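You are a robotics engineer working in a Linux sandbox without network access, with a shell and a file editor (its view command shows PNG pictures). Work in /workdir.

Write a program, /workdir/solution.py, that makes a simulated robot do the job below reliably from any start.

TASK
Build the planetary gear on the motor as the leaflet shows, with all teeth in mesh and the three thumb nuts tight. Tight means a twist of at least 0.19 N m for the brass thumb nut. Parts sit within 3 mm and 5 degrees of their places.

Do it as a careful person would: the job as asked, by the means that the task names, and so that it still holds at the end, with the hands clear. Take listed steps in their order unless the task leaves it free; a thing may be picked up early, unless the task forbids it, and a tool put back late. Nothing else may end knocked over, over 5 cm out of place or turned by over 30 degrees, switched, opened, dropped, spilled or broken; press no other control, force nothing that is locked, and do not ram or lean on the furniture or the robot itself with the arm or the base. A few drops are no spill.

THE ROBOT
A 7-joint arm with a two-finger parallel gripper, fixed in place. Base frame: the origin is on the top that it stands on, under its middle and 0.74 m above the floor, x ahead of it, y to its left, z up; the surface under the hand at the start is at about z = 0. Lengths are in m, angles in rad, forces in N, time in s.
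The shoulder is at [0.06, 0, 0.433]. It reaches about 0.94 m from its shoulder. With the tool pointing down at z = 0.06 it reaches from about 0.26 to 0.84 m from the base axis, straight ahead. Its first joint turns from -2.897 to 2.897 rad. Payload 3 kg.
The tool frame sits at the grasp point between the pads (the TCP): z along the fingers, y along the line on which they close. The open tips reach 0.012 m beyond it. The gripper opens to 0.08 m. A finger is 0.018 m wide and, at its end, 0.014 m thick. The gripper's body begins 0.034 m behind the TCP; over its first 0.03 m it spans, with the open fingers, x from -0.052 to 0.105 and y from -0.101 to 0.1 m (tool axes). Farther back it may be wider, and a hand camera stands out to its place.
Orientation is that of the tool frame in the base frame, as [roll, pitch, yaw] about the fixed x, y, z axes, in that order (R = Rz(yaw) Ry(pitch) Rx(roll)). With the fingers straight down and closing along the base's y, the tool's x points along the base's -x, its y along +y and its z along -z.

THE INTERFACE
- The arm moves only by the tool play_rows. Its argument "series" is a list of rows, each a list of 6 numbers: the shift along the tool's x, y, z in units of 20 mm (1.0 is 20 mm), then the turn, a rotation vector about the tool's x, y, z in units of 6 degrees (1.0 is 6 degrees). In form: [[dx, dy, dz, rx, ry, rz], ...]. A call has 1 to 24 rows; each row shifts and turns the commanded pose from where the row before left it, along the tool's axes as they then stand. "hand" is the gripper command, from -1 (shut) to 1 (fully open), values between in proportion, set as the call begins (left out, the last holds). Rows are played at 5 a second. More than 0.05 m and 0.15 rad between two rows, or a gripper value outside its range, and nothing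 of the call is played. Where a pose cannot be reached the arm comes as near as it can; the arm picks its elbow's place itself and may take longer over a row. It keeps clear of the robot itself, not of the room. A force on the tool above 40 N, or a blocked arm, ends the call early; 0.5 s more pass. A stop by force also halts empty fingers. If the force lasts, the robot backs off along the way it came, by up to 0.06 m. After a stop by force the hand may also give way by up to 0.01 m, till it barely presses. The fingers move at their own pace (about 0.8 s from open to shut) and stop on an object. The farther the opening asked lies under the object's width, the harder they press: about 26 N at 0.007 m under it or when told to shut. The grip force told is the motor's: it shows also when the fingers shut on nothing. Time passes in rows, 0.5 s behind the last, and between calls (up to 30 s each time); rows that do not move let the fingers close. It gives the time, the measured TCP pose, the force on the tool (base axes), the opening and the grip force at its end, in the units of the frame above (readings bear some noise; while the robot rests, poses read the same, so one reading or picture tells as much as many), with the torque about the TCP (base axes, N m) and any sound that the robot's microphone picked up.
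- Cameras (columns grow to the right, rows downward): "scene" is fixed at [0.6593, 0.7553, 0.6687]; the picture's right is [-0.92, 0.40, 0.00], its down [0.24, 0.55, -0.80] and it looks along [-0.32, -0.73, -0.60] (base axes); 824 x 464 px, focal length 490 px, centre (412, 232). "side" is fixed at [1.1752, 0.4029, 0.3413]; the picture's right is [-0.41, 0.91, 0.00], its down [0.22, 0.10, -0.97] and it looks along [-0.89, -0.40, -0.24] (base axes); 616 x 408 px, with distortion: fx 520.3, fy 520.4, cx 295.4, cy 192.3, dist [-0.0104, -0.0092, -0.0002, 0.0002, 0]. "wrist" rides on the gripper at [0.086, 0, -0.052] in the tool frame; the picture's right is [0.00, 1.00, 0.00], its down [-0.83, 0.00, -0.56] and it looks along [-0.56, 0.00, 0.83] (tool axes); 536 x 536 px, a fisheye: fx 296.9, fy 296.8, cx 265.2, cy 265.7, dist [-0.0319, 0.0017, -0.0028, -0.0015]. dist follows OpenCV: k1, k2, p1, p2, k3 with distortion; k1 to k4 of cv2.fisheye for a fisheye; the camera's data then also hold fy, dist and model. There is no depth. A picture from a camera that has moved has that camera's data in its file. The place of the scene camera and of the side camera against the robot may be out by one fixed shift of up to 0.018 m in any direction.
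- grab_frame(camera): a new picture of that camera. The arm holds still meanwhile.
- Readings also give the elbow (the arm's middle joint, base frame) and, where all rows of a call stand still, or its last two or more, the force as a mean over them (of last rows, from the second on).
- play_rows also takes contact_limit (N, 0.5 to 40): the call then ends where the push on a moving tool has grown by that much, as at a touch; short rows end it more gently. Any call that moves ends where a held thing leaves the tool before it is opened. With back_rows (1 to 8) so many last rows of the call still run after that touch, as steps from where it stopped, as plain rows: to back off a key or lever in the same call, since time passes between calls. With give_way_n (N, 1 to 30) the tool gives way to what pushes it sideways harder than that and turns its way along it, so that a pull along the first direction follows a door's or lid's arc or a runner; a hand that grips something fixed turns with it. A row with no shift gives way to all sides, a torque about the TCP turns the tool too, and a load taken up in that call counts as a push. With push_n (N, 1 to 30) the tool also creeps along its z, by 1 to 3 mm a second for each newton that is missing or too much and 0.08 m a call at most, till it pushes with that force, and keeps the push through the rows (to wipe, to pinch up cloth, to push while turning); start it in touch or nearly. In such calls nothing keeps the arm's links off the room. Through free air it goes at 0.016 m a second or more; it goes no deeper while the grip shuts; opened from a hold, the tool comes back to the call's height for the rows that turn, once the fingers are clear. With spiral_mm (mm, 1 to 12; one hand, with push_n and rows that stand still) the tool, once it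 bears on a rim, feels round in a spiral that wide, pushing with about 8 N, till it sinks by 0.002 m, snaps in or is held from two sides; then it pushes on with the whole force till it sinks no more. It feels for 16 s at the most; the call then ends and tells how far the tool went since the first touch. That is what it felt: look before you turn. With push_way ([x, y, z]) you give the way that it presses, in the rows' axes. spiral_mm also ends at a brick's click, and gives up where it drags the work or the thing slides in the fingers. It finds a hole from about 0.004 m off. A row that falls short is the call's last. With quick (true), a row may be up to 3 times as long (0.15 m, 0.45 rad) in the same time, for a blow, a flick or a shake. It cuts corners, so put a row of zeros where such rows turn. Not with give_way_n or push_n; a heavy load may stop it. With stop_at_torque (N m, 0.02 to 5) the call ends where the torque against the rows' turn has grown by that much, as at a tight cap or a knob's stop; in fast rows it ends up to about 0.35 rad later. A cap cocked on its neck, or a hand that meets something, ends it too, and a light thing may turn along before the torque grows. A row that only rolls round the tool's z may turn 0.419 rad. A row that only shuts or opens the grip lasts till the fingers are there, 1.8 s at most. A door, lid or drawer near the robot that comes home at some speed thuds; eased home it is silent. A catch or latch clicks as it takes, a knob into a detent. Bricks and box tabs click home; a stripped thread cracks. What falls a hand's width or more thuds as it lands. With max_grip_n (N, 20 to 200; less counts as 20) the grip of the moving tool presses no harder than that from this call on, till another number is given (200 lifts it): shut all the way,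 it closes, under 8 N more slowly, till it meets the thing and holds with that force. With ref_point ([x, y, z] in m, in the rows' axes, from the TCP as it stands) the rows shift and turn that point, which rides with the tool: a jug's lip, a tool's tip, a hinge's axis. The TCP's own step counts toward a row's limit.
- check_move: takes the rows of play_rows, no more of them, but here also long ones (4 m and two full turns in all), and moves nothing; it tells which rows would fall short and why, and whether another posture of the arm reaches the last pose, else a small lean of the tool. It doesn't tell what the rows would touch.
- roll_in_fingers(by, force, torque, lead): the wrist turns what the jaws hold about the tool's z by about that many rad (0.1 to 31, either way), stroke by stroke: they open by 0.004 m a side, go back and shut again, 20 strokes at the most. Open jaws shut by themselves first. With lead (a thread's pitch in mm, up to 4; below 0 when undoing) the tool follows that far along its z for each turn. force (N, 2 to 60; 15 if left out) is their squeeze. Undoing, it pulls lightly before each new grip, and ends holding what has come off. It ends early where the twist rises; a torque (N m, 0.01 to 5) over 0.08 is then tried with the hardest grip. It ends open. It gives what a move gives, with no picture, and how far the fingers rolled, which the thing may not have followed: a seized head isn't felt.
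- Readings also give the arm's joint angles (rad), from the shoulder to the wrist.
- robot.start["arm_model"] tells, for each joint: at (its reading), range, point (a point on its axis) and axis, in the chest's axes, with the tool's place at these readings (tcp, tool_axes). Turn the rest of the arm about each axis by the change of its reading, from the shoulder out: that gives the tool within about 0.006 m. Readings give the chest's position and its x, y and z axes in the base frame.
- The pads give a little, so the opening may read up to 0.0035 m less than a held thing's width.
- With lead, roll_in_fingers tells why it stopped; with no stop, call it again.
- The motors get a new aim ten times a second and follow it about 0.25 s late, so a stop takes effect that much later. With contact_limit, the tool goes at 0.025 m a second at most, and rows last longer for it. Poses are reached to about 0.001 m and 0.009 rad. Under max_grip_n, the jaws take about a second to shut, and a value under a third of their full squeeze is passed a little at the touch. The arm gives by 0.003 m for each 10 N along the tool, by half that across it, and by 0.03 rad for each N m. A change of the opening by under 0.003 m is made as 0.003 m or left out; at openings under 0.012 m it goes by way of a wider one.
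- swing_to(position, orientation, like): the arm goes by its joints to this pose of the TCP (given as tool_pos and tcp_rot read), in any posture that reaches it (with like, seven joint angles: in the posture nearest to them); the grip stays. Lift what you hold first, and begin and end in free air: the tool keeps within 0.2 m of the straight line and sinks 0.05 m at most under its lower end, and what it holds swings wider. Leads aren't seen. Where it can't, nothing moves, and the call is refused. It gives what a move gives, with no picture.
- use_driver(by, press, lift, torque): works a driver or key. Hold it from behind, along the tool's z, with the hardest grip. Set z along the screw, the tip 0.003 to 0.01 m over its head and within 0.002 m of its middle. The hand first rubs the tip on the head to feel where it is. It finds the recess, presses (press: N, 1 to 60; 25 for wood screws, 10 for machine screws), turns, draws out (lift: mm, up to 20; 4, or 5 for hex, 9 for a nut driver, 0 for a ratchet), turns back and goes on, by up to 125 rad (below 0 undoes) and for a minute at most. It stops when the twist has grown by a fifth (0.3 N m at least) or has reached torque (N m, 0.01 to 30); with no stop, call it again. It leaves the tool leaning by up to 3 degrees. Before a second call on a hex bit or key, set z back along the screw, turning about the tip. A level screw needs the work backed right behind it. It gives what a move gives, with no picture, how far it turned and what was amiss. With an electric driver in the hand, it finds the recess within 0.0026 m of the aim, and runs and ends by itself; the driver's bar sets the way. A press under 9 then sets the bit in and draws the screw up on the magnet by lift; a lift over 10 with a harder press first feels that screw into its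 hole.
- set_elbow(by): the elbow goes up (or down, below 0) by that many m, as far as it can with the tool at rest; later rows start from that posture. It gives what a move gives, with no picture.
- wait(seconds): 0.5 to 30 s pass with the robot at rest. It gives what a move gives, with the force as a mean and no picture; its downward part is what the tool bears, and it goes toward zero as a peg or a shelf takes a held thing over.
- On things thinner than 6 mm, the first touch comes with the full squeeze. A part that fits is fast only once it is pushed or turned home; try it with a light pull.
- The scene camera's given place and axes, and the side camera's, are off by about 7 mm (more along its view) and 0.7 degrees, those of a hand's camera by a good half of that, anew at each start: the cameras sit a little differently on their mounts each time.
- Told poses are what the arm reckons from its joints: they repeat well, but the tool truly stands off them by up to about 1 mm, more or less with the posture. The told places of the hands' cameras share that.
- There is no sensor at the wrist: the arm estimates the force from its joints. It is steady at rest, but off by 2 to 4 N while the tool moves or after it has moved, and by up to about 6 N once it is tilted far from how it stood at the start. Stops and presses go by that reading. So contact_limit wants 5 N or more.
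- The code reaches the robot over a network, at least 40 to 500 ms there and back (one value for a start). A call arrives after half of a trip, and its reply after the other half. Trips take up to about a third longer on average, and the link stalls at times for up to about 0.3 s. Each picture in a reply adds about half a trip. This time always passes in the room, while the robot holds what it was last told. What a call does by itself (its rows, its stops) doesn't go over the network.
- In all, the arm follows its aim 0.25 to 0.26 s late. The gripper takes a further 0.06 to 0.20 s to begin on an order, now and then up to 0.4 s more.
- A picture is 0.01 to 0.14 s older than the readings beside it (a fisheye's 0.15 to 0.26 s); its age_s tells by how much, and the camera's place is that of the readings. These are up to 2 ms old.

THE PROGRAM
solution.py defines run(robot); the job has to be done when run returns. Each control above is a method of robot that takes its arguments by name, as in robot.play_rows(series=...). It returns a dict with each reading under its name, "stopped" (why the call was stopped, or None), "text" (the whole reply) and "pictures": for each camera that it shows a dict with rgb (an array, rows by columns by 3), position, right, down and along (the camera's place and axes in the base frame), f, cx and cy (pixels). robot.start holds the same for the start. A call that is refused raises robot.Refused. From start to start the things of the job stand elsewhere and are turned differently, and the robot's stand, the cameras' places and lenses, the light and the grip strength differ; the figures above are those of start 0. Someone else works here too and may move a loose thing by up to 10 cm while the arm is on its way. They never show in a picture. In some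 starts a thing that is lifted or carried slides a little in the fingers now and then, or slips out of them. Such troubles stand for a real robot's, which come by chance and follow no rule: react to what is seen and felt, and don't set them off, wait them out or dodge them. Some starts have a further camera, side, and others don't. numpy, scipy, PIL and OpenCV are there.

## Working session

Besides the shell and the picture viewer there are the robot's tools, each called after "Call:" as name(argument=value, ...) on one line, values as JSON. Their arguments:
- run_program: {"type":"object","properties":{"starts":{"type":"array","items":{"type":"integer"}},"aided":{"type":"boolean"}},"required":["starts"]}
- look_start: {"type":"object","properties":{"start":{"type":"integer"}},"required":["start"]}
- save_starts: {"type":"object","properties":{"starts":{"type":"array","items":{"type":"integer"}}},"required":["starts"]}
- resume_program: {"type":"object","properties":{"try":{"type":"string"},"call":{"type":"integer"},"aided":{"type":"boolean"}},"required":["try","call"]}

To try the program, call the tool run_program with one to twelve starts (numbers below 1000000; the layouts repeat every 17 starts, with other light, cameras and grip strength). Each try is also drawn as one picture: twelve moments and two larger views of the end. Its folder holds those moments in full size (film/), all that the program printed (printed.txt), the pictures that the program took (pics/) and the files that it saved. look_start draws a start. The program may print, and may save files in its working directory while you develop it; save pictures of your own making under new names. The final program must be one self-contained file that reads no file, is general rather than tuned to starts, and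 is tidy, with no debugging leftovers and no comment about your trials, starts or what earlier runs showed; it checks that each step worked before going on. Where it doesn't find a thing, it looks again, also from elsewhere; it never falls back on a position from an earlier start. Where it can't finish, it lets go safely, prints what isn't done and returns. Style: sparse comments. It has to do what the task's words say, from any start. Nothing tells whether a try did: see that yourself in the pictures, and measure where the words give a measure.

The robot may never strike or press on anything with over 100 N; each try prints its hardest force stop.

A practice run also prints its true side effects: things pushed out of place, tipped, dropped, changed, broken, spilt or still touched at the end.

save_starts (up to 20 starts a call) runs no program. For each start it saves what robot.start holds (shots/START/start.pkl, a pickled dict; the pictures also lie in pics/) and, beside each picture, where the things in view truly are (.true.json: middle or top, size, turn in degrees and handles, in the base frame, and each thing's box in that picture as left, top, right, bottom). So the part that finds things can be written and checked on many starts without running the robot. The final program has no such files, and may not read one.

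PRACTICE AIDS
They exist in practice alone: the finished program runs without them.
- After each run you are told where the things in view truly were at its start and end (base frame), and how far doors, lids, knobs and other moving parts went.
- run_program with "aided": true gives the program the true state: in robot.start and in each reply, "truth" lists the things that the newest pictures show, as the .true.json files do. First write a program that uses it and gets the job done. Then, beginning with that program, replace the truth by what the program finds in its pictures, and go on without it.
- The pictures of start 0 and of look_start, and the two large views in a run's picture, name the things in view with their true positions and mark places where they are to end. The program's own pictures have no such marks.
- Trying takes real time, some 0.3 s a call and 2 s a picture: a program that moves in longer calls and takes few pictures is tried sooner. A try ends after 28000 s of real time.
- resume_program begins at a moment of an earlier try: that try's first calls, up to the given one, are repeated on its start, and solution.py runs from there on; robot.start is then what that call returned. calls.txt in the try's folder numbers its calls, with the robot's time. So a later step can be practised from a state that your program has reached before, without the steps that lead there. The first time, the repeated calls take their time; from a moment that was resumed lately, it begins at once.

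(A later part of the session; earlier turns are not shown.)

View /tmp/m.png

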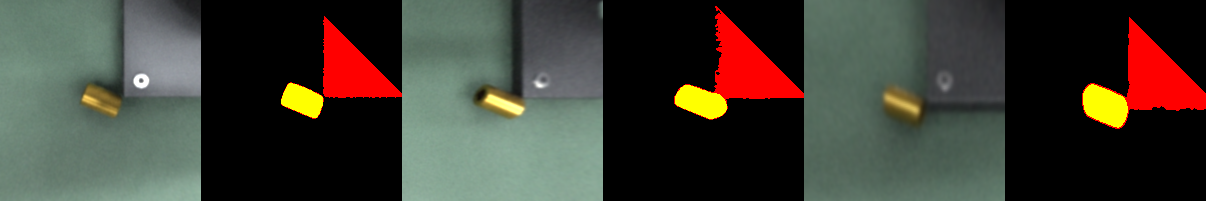

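```bash
cd /workdir; ls; ls dev src runs | head -150; wc -l src/*.py
```

```text
__pycache__
dev
pics
runs
shots
solution.py
src
start0
dev:
a.png
b.png
brief.py
build.sh
cal9.pkl
cam.py
e1.py
e2.py
e3.py
e4.py
e5.py
e6.py
e7.py
e8.py
ed.py
exp1.py
final.sh
final_v1.py
h0.npy
h1.npy
jig0.py
jig1.py
jig2.py
jig3.py
jig4.py
lg.sh
lib0.py
lib1.py
names.py
off.npy
ov.py
ov0.png
ov1.png
ov2.png
rec.py
show.py
slips.py
sum.sh
t.py
t10.py
t11.py
t12.py
t13.py
t2.py
t3.py
t4.py
t5.py
t6.py
t7.py
t8.py
t9.py
tl.py
tp.py
util.py
vis1.py

runs:
002_start1
003_start0
004_start0
005_start0
006_start0
007_start0
009_start0
009_start1
009_start12
009_start14
009_start3
009_start7
009_start8
009_start9
010_start0
011_start0
012_start9
013_start9
014_start9
015_start9
016_start9
017_start9
018_start0
018_start1
018_start12
018_start14
018_start16
018_start2
018_start3
018_start6
019_start0
019_start35
019_start36
019_start37
019_start38
019_start40
019_start42
019_start47
020_start35
021_start0
021_start37
021_start38
021_start40
021_start42
021_start47
022_start0
023_start29
023_start37
023_start40
023_start47
024_start102
024_start103
024_start104
024_start105
024_start106
024_start107
024_start108
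024_start109
024_start110
024_start111
024_start112
024_start113
025_start102
025_start108
025_start17
025_start40
026_start102
026_start108
026_start17
026_start40
027_start204
027_start210
027_start216
027_start217
027_start218
027_start219
027_start220
027_start233
027_start234
027_start235
027_start236
027_start237
028_start238
028_start239
028_start240
028_start241
028_start242
028_start245
028_start246
028_start247
028_start248
028_start250
  108 src/a_geom.py
   23 src/b_colour.py
   70 src/b_edges.py
   85 src/c_motor.py
  183 src/d_arm.py
  158 src/e_room.py
  149 src/f_parts.py
  203 src/g_plan.py
  219 src/h_bench.py
  481 src/i_job.py
 1679 total
```

```bash
cd /workdir; cat src/f_parts.py src/g_plan.py
```

```text
# Outlines of the parts in mm, anticlockwise. A tooth, an arm or the sun's flat lies along x.
def circle(r):
    return r * unit(np.arange(96) * TAU / 96)[:, :2]


def star(half, n):
    z = np.array([(x, -y) for x, y in half] + half[::-1]) @ [1, 1j]
    z = np.outer(np.exp(1j * TAU * np.arange(n) / n), z).ravel()
    return np.c_[z.real, z.imag]


def traced(loop, step):
    """Points (m) and tangents along a closed outline, without its corners."""
    loop = np.vstack([loop, loop[:1]])
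    s = np.r_[0, np.cumsum(flat(np.diff(loop, axis=0)))]
    u = np.linspace(0, s[-1], max(24, int(s[-1] / step)), endpoint=False)
    before, here, after = (np.c_[np.interp(v % s[-1], s, loop[:, 0]), np.interp(v % s[-1], s, loop[:, 1]), 0 * v]
                           for v in (u - 0.4, u, u + 0.4))
    smooth = flat(after - before) > 0.76
    return here[smooth] / 1000, (after - before)[smooth] / flat(after - before)[smooth, None]


GEAR = star([(11.6, 3.05), (11.85, 2.0), (13.7, 2.2), (15, 1.8), (16.3, 1.15), (17.25, 0.45)], 12)
LOOPS = dict(
    bush=[circle(5.9), circle(3.45)[::-1]],
    nut=[circle(12.35), circle(3.2)[::-1]],
    collar=[circle(7.45), circle(3.2)[::-1]],
    sun=[GEAR],
    planet=[GEAR, circle(6.2)[::-1]],
    ring=[circle(56), star([(47.75, 3.78), (46.63, 2.87), (45.01, 1.83), (42.79, 0.83)], 36)[::-1]],
    retainer=[star([(6.36, 11), (52, 11), (54.8, 9.8), (56, 7)], 3)]
    + [circle(3.35)[::-1] + 30 * unit(a)[:2] for a in np.arange(3) * TAU / 3])
RIMS = {kind: [traced(loop, 0.7 if RADIUS[kind] < 0.03 else 1.2) for loop in loops] for kind, loops in LOOPS.items()}
SUN_BORE = traced(np.minimum(circle(4.05), [3.0, 9]), 0.5)
PERIOD = dict(bush=TAU / 24, nut=TAU / 24, sun=TAU / 12, planet=TAU / 12, ring=TAU / 36, retainer=TAU / 3)


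def attitude(x):
    """A part's pose x is the middle of its top face, its yaw and its tilt about the base's x and y."""
    return turn([x[4], x[5], 0]) @ turn(x[3] * UP)


def part_edges(kind, cam, x, foot):
    A = attitude(x)
    P, T = (np.vstack(v) for v in zip(*RIMS[kind]))
    seen = np.ones(len(P), bool)
    if foot and kind not in ('sun', 'planet'):
        low, along = RIMS[kind][0]
        sight = cam.p - x[:3] - low @ A.T
        facing = (np.cross(along, UP) @ A.T * sight).sum(1) > 0.3 * np.linalg.norm(sight, axis=1)
        P, T, seen = np.vstack([P, low - HEIGHT[kind] * UP]), np.vstack([T, along]), np.r_[seen, facing]
    return cam, x[:3] + P @ A.T, T @ A.T, np.zeros(len(P), bool), seen


def edge_maps(cam, centre, z, half, res):
    """Edge strength on a level plane for eight directions of the edge."""
    P = plane(centre, z, half, res)
    image = cv2.GaussianBlur(np.sqrt(cam.sample(cam.img, P)), (0, 0), 0.0003 / res)
    gx, gy = cv2.Sobel(image, -1, 1, 0), -cv2.Sobel(image, -1, 0, 1)
    across = np.array([np.linalg.norm(gy * np.cos(a) - gx * np.sin(a), axis=2) for a in np.arange(8) * TAU / 16])
    across = np.maximum(across - np.roll(across, 4, 0), 0) * in_sight(cam, P)
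    return across / (across + 0.004 / res * 0.5)


def rim_scores(maps, P, T, yaw, res, shifts):
    A, n = turn(yaw * UP), maps.shape[1] // 2
    j, i = np.rint(P @ A.T / res).astype(int)[:, :2].T
    bins = np.rint(heading(T @ A.T) / (TAU / 16)).astype(int) % 8
    return sum(maps[b, n - y - shifts:n - y + shifts + 1, n + x - shifts:n + x + shifts + 1]
               for b, x, y in zip(bins, j, i)) / len(P)


def locate(kind, cam, guess, z, search=0.006):
    """The pose of a level part near a guess, and the share of its outline that shows."""
    res = 0.0003 if RADIUS[kind] < 0.03 else 0.0005
    shifts = int(search / res)
    maps = edge_maps(cam, guess, z, RADIUS[kind] + search + 0.003, res)
    P, T = (np.vstack(v) for v in zip(*RIMS[kind]))
    best = (-1.0, None)
    for yaw in [0.0] if kind in ROUND else np.arange(0, PERIOD[kind], 0.0007 / RADIUS[kind]):
        _, value, _, (j, i) = cv2.minMaxLoc(rim_scores(maps, P, T, yaw, res, shifts))
        if value > best[0]:
            best = (value, [guess[0] + (j - shifts) * res, guess[1] - (i - shifts) * res, z, yaw, 0, 0])
    return fit_part(kind, [cam], best[1])


def agreement(kind, cam, x):
    """How well the outline of a part at x lies on the picture's edges."""
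    _, P, T, _, seen = part_edges(kind, cam, x, True)
    seen &= in_sight(cam, P)
    uv, _, strength = edges(cam, cam.img, P, T, 2.0)
    return (np.exp(-flat(uv - cam.proj(P)) ** 2) * ramp(strength, 4, 16))[seen].sum() / max(seen.sum(), 20)


def fit_part(kind, cams, x, shift=0.002, rise=1e-6, tilt=1e-6, reaches=(2.5, 1.5)):
    spin = 1e-6 if kind in ROUND else 0.05
    return fit(lambda x: [part_edges(kind, cam, x, tilt > 1e-3) for cam in cams], x,
               [shift, shift, rise, spin, tilt, tilt], reaches)


def flat_side(cams, x):
    """The sun's yaw, turned by whole teeth so that the flat of its bore lies along x, and how clear the choice is."""
    res, yaws = 0.0001, x[3] + np.arange(12) * TAU / 12
    maps = [edge_maps(cam, x, x[2], 0.006, res) for cam in cams]
    scores = np.array([sum(rim_scores(m, *SUN_BORE, yaw, res, 2).max() for m in maps) for yaw in yaws])
    second, first = np.sort(scores)[-2:]
    return yaws[np.argmax(scores)], 1 - second / first


def drum(kind):
    """Points round a small part, from its middle. A nut's collar points down."""
    half = HEIGHT[kind] / 2
    if kind == 'nut':
        return np.vstack([hoops(RADIUS[kind], (half, HEIGHT['collar'] - half)), hoops(RADIUS['collar'], [-half])])
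    return hoops(RADIUS[kind], (half, -half))


def on_side(kind, cams, room, p):
    """If the outline near p is that of a part on its side rather than upright: its middle and the way its top faces."""
    P, patches = plane(p, 0.009, 0.06, 0.0005), []
    for cam in cams:
        other = greenness(cam.sample(cv2.GaussianBlur(cam.img, (0, 0), 0.7), P)) < 0.4
        _, labels = cv2.connectedComponents((other & in_sight(cam, P) & ~room.hides(cam, P)).astype(np.uint8))
        near = labels[(labels > 0) & (flat(P - p) < 0.015)]
        if len(near) > 100:
            patches.append((cam.p, cv2.convexHull(np.float32(P[labels == np.bincount(near).argmax(), :2] * 1000))))
    body = drum(kind)

    def misfit(x, tilt):
        Q = body @ turn(tilt * unit(x[2] / 10 + TAU / 4)).T
        Q += at(p[:2] + x[:2] / 1000, -Q[:, 2].min())
        total = 0.0
        for eye, patch in patches:
            hull = cv2.convexHull(np.float32((eye + (Q - eye) * (0.009 - eye[2]) / (Q[:, 2:] - eye[2]))[:, :2] * 1000))
            both = cv2.intersectConvexConvex(hull, patch)[0]
            total += both / (cv2.contourArea(hull) + cv2.contourArea(patch) - both)
        return 1 - total / max(len(patches), 1)

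    def best(tilt, starts):
        return min((minimize(misfit, [0, 0, a], (tilt,), 'Nelder-Mead', options=dict(
            initial_simplex=[0, 0, a] + 3 * np.eye(4, 3), xatol=0.05, fatol=0.002)) for a in starts), key=lambda found: found.fun)

    upright, lying = best(0.0, [0]), best(TAU / 4, np.arange(0, 60, 8))
    dbg('side', kind, len(patches), round(upright.fun, 2), round(lying.fun, 2), lying.x)
    if lying.fun < min(upright.fun - 0.03, 0.3):
        return at(p[:2] + lying.x[:2] / 1000, 0.0), lying.x[2] / 10
    return None


TIP = 0.0123
WALL = 0.0493
GRIP_WIDTH = dict(bush=0.012, sun=0.0346, planet=0.0336, ring=0.0139, retainer=0.022, nut=0.025)
GRIP_HEIGHT = dict(bush=0.020, sun=0.021, planet=0.019, ring=0.016, retainer=0.0142, nut=0.0155)
HOVER = (0.17, 0.24, 0.33)
LEANS = (0, -0.15, 0.15, -0.3, 0.3, -0.4, 0.4, -0.5, 0.5, -0.58, 0.6, 0.75, 0.85)
TIPS = ((-0.58, 0.85), (0.85, -0.58), (-0.5, 0.85), (0.75, -0.58))
SLACKS = (0.0, 0.003)


def lattice(xs, ys, zs):
    return np.stack(np.meshgrid(xs, ys, zs), -1).reshape(-1, 3)


ACROSS = np.linspace(-0.103, 0.103, 21)
BODY = np.vstack([lattice([-0.022, 0, 0.022], ACROSS, [-0.035]), lattice([-0.025, 0.025], ACROSS, [-0.05]),
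                  lattice([-0.028, 0.028], ACROSS, [-0.066]), lattice([-0.032, 0.032], ACROSS[::2], [-0.088, -0.11]),
                  lattice([-0.053, -0.04], [-0.018, 0, 0.018], [-0.046, -0.065, -0.085]),
                  lattice([0.08, 0.1], [-0.014, 0.014], [-0.05]), lattice([0.113], [-0.014, 0.014], [-0.068, -0.088]),
                  lattice([0.045, 0.065], [0], [-0.07]),
                  hoops(0.085, (-0.125, -0.15)), hoops(0.06, (-0.18, -0.22, -0.26, -0.3), 12)])


def lowest(lean):
    """The least height of the TCP that keeps the fingertips off the top."""
    return 0.0018 + TIP * np.cos(lean) + 0.009 * abs(np.sin(lean))


def fingers(width):
    side = np.vstack([lattice([-0.009, 0, 0.009], width / 2 + np.array([0, 0.007, 0.014]), [TIP, 0.0]),
                      lattice([-0.011, 0.011], width / 2 + np.array([0.005, 0.028]), [-0.012, -0.03])])
    return np.vstack([side, side * [1, -1, 1]])


def shell(kind):
    """Points on a part, from the middle of its top face."""
    rim = RIMS[kind][0][0]
    rim = rim[::len(rim) // 24]
    return np.vstack([rim, rim - HEIGHT[kind] * UP])


def part_gap(part, P):
    gap = drum_gap(P, part.p, RADIUS[part.kind], HEIGHT[part.kind])
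    if part.kind == 'retainer' and part.yaw is not None:
        low, high = np.array([0, -0.011, -1]), np.array([0.056, 0.011, HEIGHT['retainer']])
        gap = np.min([box_gap((P - part.p) @ turn((part.yaw + k * TAU / 3) * UP), low, high) for k in range(3)], 0)
    return gap


class Planner:
    """Finds ways and grips that keep the arm, the hand and its load clear of the room."""

    def __init__(self, chain, room):
        self.chain, self.room = chain, room

    def room_for(self, pose, width, load=None, skip=None):
        """The least gap beyond the safety margins; below 0 the pose is not clear."""
        (p, R), room = pose, self.room
        body, tips = p + BODY @ R.T, p + fingers(width) @ R.T
        P = np.vstack([body, tips])
        gaps = [body[:, 2].min() - 0.004, room.motor_gap(P).min() - 0.004,
                room.leaflet_gap(P).min() - 0.008, room.stand_gap(P).min() - 0.004]
        low = P[P[:, 2] < 0.03]
        if load is not None:
            Q = p + load @ R.T
            gaps += [room.motor_gap(Q).min() - 0.002, room.leaflet_gap(Q).min(), room.stand_gap(Q).min()]
            low = np.vstack([low, Q[Q[:, 2] < 0.03]])
        if len(low):
            gaps += [part_gap(s, low).min() - 0.003 for s in room.parts if s is not skip and flat(s.p - p) < 0.25]
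        return min(gaps) + (skip.slack if skip else 0.0)

    def arm_room(self, q):
        _, _, points, _ = self.chain.pose(q)
        P = points[4] + np.outer(np.linspace(0, 1, 6), points[3] - points[4])
        return self.room.leaflet_gap(P).min() - 0.085

    def clear(self, a, b, *hand, **options):
        """Whether the straight line from a to b is clear, or at least gets no tighter than a is."""
        floor = min(0.0, self.room_for(a, *hand, **options) - 0.0005)
        return all(self.room_for(pose, *hand, **options) >= floor for pose in steps(a, b, 0.015, 0.12))

    def joints_along(self, way, q):
        """The joints at the end of straight lines through the poses, or None."""
        for a, b in zip(way, way[1:]):
            for pose in steps(a, b, 0.045, 0.36):
                q = None if q is None else self.chain.near(*pose, q)
                if q is None or self.arm_room(q) < 0:
                    return None
        return q

    def ways_up(self, pose, height, *hand, **options):
        """Clear ways from a pose to free air."""
        p, R = pose
        if p[2] > height - 0.012:
            yield [pose]
            return
        outward = unit(heading(p - self.chain.shoulder))
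        ways = [UP, -R[:, 2] / abs(R[2, 2])]
        firsts = ways[:1 + (R[2, 2] > -0.999)]
        ways = firsts + [UP + 0.6 * outward, UP + 1.2 * outward, UP - 0.5 * self.room.leaflet_axes[:, 0], UP - 0.5 * outward]
        if flat(p - self.chain.shoulder) < 0.24:
            ways.sort(key=lambda way: -way @ outward)
        for first in firsts:
            middle = p + first * max(0.045 - p[2], 0.0), R
            for way in ways if self.clear(pose, middle, *hand, **options) else ():
                top = middle[0] + way * (height - middle[0][2]), R
                if self.room_for(top, *hand, **options) > 0.02 and self.clear(middle, top, *hand, **options):
                    yield [pose, middle, top]

    def exits(self, pose, q, height, *hand, **options):
        """The ways to free air that the arm can follow from the joints q, each with the joints at its end."""
        for way in self.ways_up(pose, height, *hand, **options):
            end = self.joints_along(way, q)
            if end is not None:
                yield way, end

    def way_up(self, *where, **options):
        return next(self.exits(*where, **options), None)

    def swing_clear(self, q0, q1, *hand):
        for t in np.linspace(0, 1, 4 + int(abs(q1 - q0).max() / 0.2)):
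            q = q0 + (q1 - q0) * t
            pose = self.chain.pose(q)[:2]
            if self.room_for(pose, *hand) < 0.018 or self.arm_room(q) < 0 or pose[0][2] < 0.14:
                return False
        return True

    def unwindings(self, q, *hand):
        """Clear ways from a twisted posture in free air to a plain one, each by two sets of joints."""
        for aside in sorted(np.arange(-1.8, 1.9, 0.3), key=abs):
            ready = np.r_[q[0] + aside, q[1:3], q[3] - 0.25, q[4], np.copysign(0.45, q[5]), q[6]]
            plain = ready * [1, 1, 1, 1, 0, 1, 1]
            if abs(ready[0]) < 2.2 and self.swing_clear(q, ready, *hand) and self.swing_clear(ready, plain, *hand):
                yield ready, plain

    def twists(self, p):
        return TWISTED if flat(p - self.chain.shoulder) < 0.55 else (0,)

    def reach(self, pose, *hand, twist=0.0, **options):
        """The joints for a clear pose that can be come at from free air, or None."""
        if self.room_for(pose, *hand, **options) < 0:
            return None
        q = self.chain.joints(*pose, twist)
        if q is None or self.arm_room(q) < 0 or self.way_up(pose, q, HOVER[0], *hand, **options) is None:
            return None
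        return q


class Grip:
    """A way to hold a part: the tool's yaw and lean and the TCP's place, all from the part's own axes.
    A grip that is not final serves only to bring the part to a better place."""

    def __init__(self, kind, yaw, lean, offset, final=True):
        self.kind, self.final = kind, final and lean == 0
        self.R = down(yaw) @ turn([0, lean, 0])
        self.offset = at(offset, max(GRIP_HEIGHT[kind], lowest(lean)))
        self.offset[:2] -= 0.004 * self.R[:2, 2]

    def pose(self, p, yaw):
        A = turn(yaw * UP)
        return at(p, 0.0) + A @ self.offset, A @ self.R

    def load(self):
        return (shell(self.kind) + HEIGHT[self.kind] * UP - self.offset) @ self.R


def grips(kind, lean):
    if kind == 'ring':
        return [Grip(kind, yaw, lean, (WALL, 0)) for yaw in (TAU / 4, -TAU / 4)]
    if kind == 'retainer':
        return [Grip(kind, yaw, lean, (r, 0), r < 0.03) for r in (0.02, 0.045) for yaw in (np.pi, 0)]
    if kind == 'sun':
        # Set off towards one pin, the fingers pass the bushes on the other two.
        return [Grip(kind, k * TAU / 12, lean, (1, 0, -1, 0)[k % 4] * 0.003 * unit(k * TAU / 12), k % 2 == 0)
                for k in range(12)]
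    return [Grip(kind, TAU / 24 if kind == 'planet' else 0, lean, (0, 0))]


def low_pose(part, yaw, lean, shift=0.0):
    R = down(yaw) @ turn([0, lean, 0])
    return at(part.p + shift - 0.004 * R[:, 2], max(lowest(lean), (part.tilt < np.pi) * RADIUS[part.kind] + 0.003)), R


def tipping_grips(part):
    """Grips that turn a fallen part towards upright: the tool's pose, its lean at the release and the part's width."""
    lying = part.tilt < np.pi
    count = 12 if not lying else 1 if part.kind == 'nut' else 2
    for (lean, end), top in itertools.product(TIPS, part.yaw + np.arange(count) * TAU / count):
        yield low_pose(part, top + np.pi * (lean > end), lean, 0.0045 * lying * unit(top)), end, GRIP_WIDTH[part.kind]


def moving_grips(part):
    """Grips that only carry a fallen part. One that lies on its side may be taken by its ends."""
    count = 4 if part.tilt < np.pi else 12
    for lean, k in itertools.product(LEANS, range(count)):
        yield low_pose(part, part.yaw + k * TAU / count, lean), lean, (HEIGHT if count == 4 and k % 2 else GRIP_WIDTH)[part.kind]


def like_yaws(kind, yaw):
    """The turns under which a part is the same."""
    return [yaw] if kind == 'sun' else yaw + np.arange(0, TAU - 1e-6, PERIOD[kind])
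```

```bash
cd /workdir; cat src/h_bench.py
```

```text
# Ways to look at a place: the camera's extra height, the slant of its sight and the tool's lean.
VIEWS = [(0, 0.25, 0), (0, 0.6, 0), (0.06, 0.3, 0), (0.06, 0.7, 0), (0.06, 0.5, 0.3), (0.04, -0.3, 0.6),
         (0.04, -0.5, 0.85), (0.08, -0.6, 0.85), (0.14, 0.5, 0), (0.14, 0.8, 0.3)]
PLAY = 0.012


class Held:
    """A part in the fingers, in the tool's axes."""

    def __init__(self, kind, x, tool, width=None):
        p, R = tool
        self.kind, self.width = kind, width
        self.p, self.A = R.T @ (x[:3] - p), R.T @ attitude(x)
        self.load = self.p + shell(kind) @ self.A.T

    def pose(self, tool):
        p, R = tool
        A = R @ self.A
        return np.r_[p + R @ self.p, heading(A[:, 0]), -A[1, 2], A[0, 2]]

    def tool(self, p, z, yaw):
        """The tool pose that holds the part level, with its underside at z."""
        R = turn(yaw * UP) @ self.A.T
        return at(p, z + HEIGHT[self.kind]) - R @ self.p, R


class Bench:
    """Looks the top over, and moves about on it."""

    def __init__(self, robot):
        self.robot, self.arm = robot, Arm(robot)
        self.room = self.plan = self.centre = self.pins = self.lost = None
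        self.overviews = []

    def travel(self, pose, q=None, skip=None):
        """Brings the tool to a clear pose. Returns whether it got there."""
        arm, plan = self.arm, self.plan
        hand = arm.width, arm.held.load if arm.held else None
        q = arm.chain.joints(*pose) if q is None else arm.chain.near(*pose, q)
        if q is None:
            return False
        if np.linalg.norm(pose[0] - arm.p) < 0.15 and plan.clear(arm.aim, pose, *hand, skip=skip):
            end = plan.joints_along([arm.aim, pose], arm.posture())
            if end is not None and abs(end - q).max() < 0.3 and abs(end - arm.q).max() < 0.8:
                if not arm.follow([pose], step=0.02) and self.arrived():
                    return True
        misses = 0
        for height in HOVER:
            for way, end in itertools.islice(plan.exits(pose, q, height, *hand, skip=skip), 2):
                if not (self.rise(height, *hand, skip=skip) and self.cross(way[-1], end, hand, height == HOVER[-1])):
                    break
                stopped = arm.follow(way[-2::-1], step=0.03)
                misses += 1
                if not (stopped or '').startswith(SHORT) or misses == 3:
                    return not stopped and self.arrived()
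        return False

    def rise(self, height, *hand, skip=None):
        """Lifts the tool to free air. Returns whether it got there."""
        arm, plan = self.arm, self.plan
        up = plan.way_up(arm.aim, arm.posture(), height, *hand, skip=skip)
        if up and not arm.follow(up[0][1:], step=0.03, rest=0):
            return True
        way = min(plan.ways_up(arm.aim, height, *hand, skip=skip), default=None,
                  key=lambda way: abs(flat(way[-1][0] - arm.chain.shoulder) - 0.4))
        return way is not None and not arm.follow(way[1:], step=0.03, rest=0)

    def cross(self, pose, q, hand, high):
        """Goes through free air to a pose with the joints q; a load is carried gently. Returns whether it got there."""
        arm, plan = self.arm, self.plan
        for k in next(plan.unwindings(arm.q, *hand), ()) if twisted(arm.q) else ():
            arm.glide(k)
        if twisted(q) and not twisted(arm.q):
            any(self.travel(arm.chain.pose(k)[:2], k) and not arm.swing(*arm.chain.pose(ready)[:2], ready)
                for ready, k in itertools.islice(plan.unwindings(q, *hand), 4))
        plain = not (twisted(arm.q) or twisted(q))
        if not (plain and high or plan.swing_clear(arm.q, q, *hand)):
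            return False
        if plain and arm.held:
            arm.glide(q)
        return not arm.swing(*pose, q) or plain and self.arrived(pose)

    def arrived(self, pose=None):
        return np.less(apart((self.arm.p, self.arm.R), pose or self.arm.aim), (0.003, 0.03)).all()

    def view(self, pose):
        """A picture from this pose, if it is clear and within reach."""
        q = self.plan.reach(pose, self.arm.width)
        return self.arm.look() if q is not None and self.travel(pose, q) else None

    def pictures_over(self, p):
        """Pictures from high over p, with the hand turned four ways."""
        arm, cams = self.arm, []
        arm.follow([(at(arm.p, max(arm.p[2], 0.35)), arm.R), (at(p, 0.35), arm.R)], rest=0)
        for yaw in np.radians([90, 180, 270, 360]):
            pose = at(p, 0.35), down(heading(p - arm.chain.shoulder) + yaw)
            q = arm.chain.joints(*pose)
            if q is not None and not (arm.swing(*pose, q) or arm.follow([])):
                cams.append(arm.look())
        for cam in cams:
            cam.prepare(arm.top)
        return cams

    def find_motor(self):
        """Pictures from over the motor, and its place and turn. Its outline also tells how the camera sits on the hand."""
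        scene = Cam(self.robot.start['pictures']['scene'])
        scene.prepare(top_colour(scene.rgb)[0])
        p = spot_motor(scene)[1]
        for elsewhere in 0.5 * unit([0, 0.9, -0.9, 0.45, -0.45]):
            cams = self.pictures_over(p)
            score, centre, yaw = max((spot_motor(cam, p, 0.25) for cam in cams), key=lambda found: found[0], default=(0, p, 0))
            if score > 0.4 and flat(centre - p) > 0.1:
                cams = self.pictures_over(centre)
            if score > 0.4 and cams:
                centre, yaw, _, mount, share = calibrate(cams, centre, yaw, None, self.arm.mount, (8, 5, 3, 2))
                dbg('motor', score, centre, yaw, share)
                if share > 0.35:
                    self.arm.mount = mount
                    return cams, centre, yaw
            p = elsewhere
        raise Trouble('the motor is not to be found')

    def find_leaflet(self, cams, centre):
        for side in (1, -1, None):
            score, leaflet, back = spot_leaflet([cam.mounted(self.arm.mount) for cam in cams], centre)
            dbg('high', centre, np.pi / 4, 0.0, 'leaflet', score, leaflet, back)
            if score > 0.25:
                return leaflet, back
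            if side:
                cams = cams + self.pictures_over(centre + 0.15 * unit(heading(centre) + side * TAU / 4))
        raise Trouble('the leaflet is not to be found')

    def survey(self):
        """Finds the motor, its pins, the leaflet and the loose parts."""
        arm = self.arm
        cams, centre, yaw = self.find_motor()
        self.room = Room(centre, yaw, *self.find_leaflet(cams, centre))
        self.plan = Planner(arm.chain, self.room)
        ahead = heading(centre - arm.chain.shoulder)
        aside = [(at(centre + 0.16 * unit(ahead + s * 1.3), 0.34), down(ahead + np.pi + s * 0.9)) for s in (1, -1)]
        cams += filter(None, map(self.view, aside))
        near = [(at(centre - 0.015 * unit(a), 0.15), down(a)) for a in ahead + np.radians(np.arange(360, 89, -45))]
        close = list(filter(None, map(self.view, near)))
        centre, yaw, _, arm.mount, _ = calibrate(cams + close, centre, yaw, None, arm.mount, (6, 3))
        pin = spot_pins([cam.mounted(arm.mount) for cam in close], centre)
        centre, yaw, pin, arm.mount, share = calibrate(cams + close, centre, yaw, pin, arm.mount, (3, 2, 1.5))
        if share < 0.45 or len(close) < 3:
            raise Trouble('the motor cannot be measured')
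        pins = pin + np.arange(3) * TAU / 3
        self.pins = np.roll(pins, -np.argmin(abs(wrap(pins - yaw, TAU / 4))))
        self.room.motor = self.centre = centre
        dbg('close', len(close), centre, np.degrees(yaw), np.degrees(self.pins), arm.mount, share)
        self.overviews = [cam.mounted(arm.mount) for cam in cams]
        self.chart(self.overviews, centre, 0.62)

    def chart(self, cams, around, half):
        """Brings the list of loose parts up to date with what these pictures show."""
        room = self.room
        found = merged([part for cam in cams for part in spot_parts(cam, room, around, half, self.lost)])
        room.parts = [s for s in room.parts if not any(gone(cam, room, s) for cam in cams)]
        for part in found:
            if all(flat(part.p - s.p) > 0.018 for s in room.parts):
                room.parts.append(part)
                dbg('new', part.kind, part.p[:2], round(part.weight))

    def view_poses(self, p, low):
        """Poses from which the camera looks down on p, the steepest first."""
        ahead = heading(p - self.arm.chain.shoulder)
        yaws = ahead + np.pi + np.radians([0, 30, -30, 60, -60, 90, -90, 120, -120, 150, -150, 180])
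        for (more, slant, lean), yaw in itertools.product(VIEWS, yaws):
            R = down(yaw) @ turn([0, lean, 0])
            eye = at(p, low + more) + (low + more) * np.tan(slant) * unit(yaw)
            sight = np.linspace(eye, at(p, 0.02), 12)
            if self.room.motor_gap(sight).min() > 0.012 and self.room.leaflet_gap(sight).min() > 0.012:
                yield eye - R @ CAMERA_PLACE, R

    def views(self, p, low, count):
        """Pictures of p from different sides."""
        sides = []
        for pose in self.view_poses(p, low):
            cam = all(flat(pose[1][:, 0] - side) > 1.2 for side in sides) and self.view(pose)
            if cam:
                yield cam
                sides.append(pose[1][:, 0])
            if len(sides) == count:
                return

    def look_round(self, p):
        self.chart(list(self.views(p, 0.28, 2)), p, 0.3)

    def inspect(self, part):
        """Looks at a part from above and notes its place and how it lies. Returns whether it is there."""
        kind, cams, good, part.tilt = part.kind, [], [], 0.0
        for cam in self.views(part.p, 0.115 if kind in SMALL else 0.17, 3):
            self.chart([cam], part.p, 0.13)
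            if part not in self.room.parts:
                return False
            cams.append(cam)
            x, share = locate('collar', cam, part.p, HEIGHT[kind], 0.01) if kind == 'nut' else (None, 0.0)
            dbg('collar', x, share)
            if share > 0.58:
                part.p, part.yaw, part.tilt = at(x, 0.0), 0.0, np.pi
                break
            x, share = locate(kind, cam, part.p, HEIGHT[kind], 0.014)
            dbg('inspect', kind, part.p[:2], x, share)
            if share > 0.5:
                good.append(cam)
                part.p, part.yaw, clear = at(x, 0.0), x[3], 1.0
                if kind == 'sun':
                    part.yaw, clear = flat_side(good, x)
                    dbg('flat', np.degrees(part.yaw), clear)
                if clear > 0.1 and (share > 0.75 or self.lost != kind) and (self.lost, len(cams)) != ('nut', 1):
                    return True
        lying = kind in SMALL and on_side(kind, cams, self.room, part.p)
        if lying:
            (part.p, part.yaw), part.tilt = lying, TAU / 4
        return bool(good or part.tilt)
```

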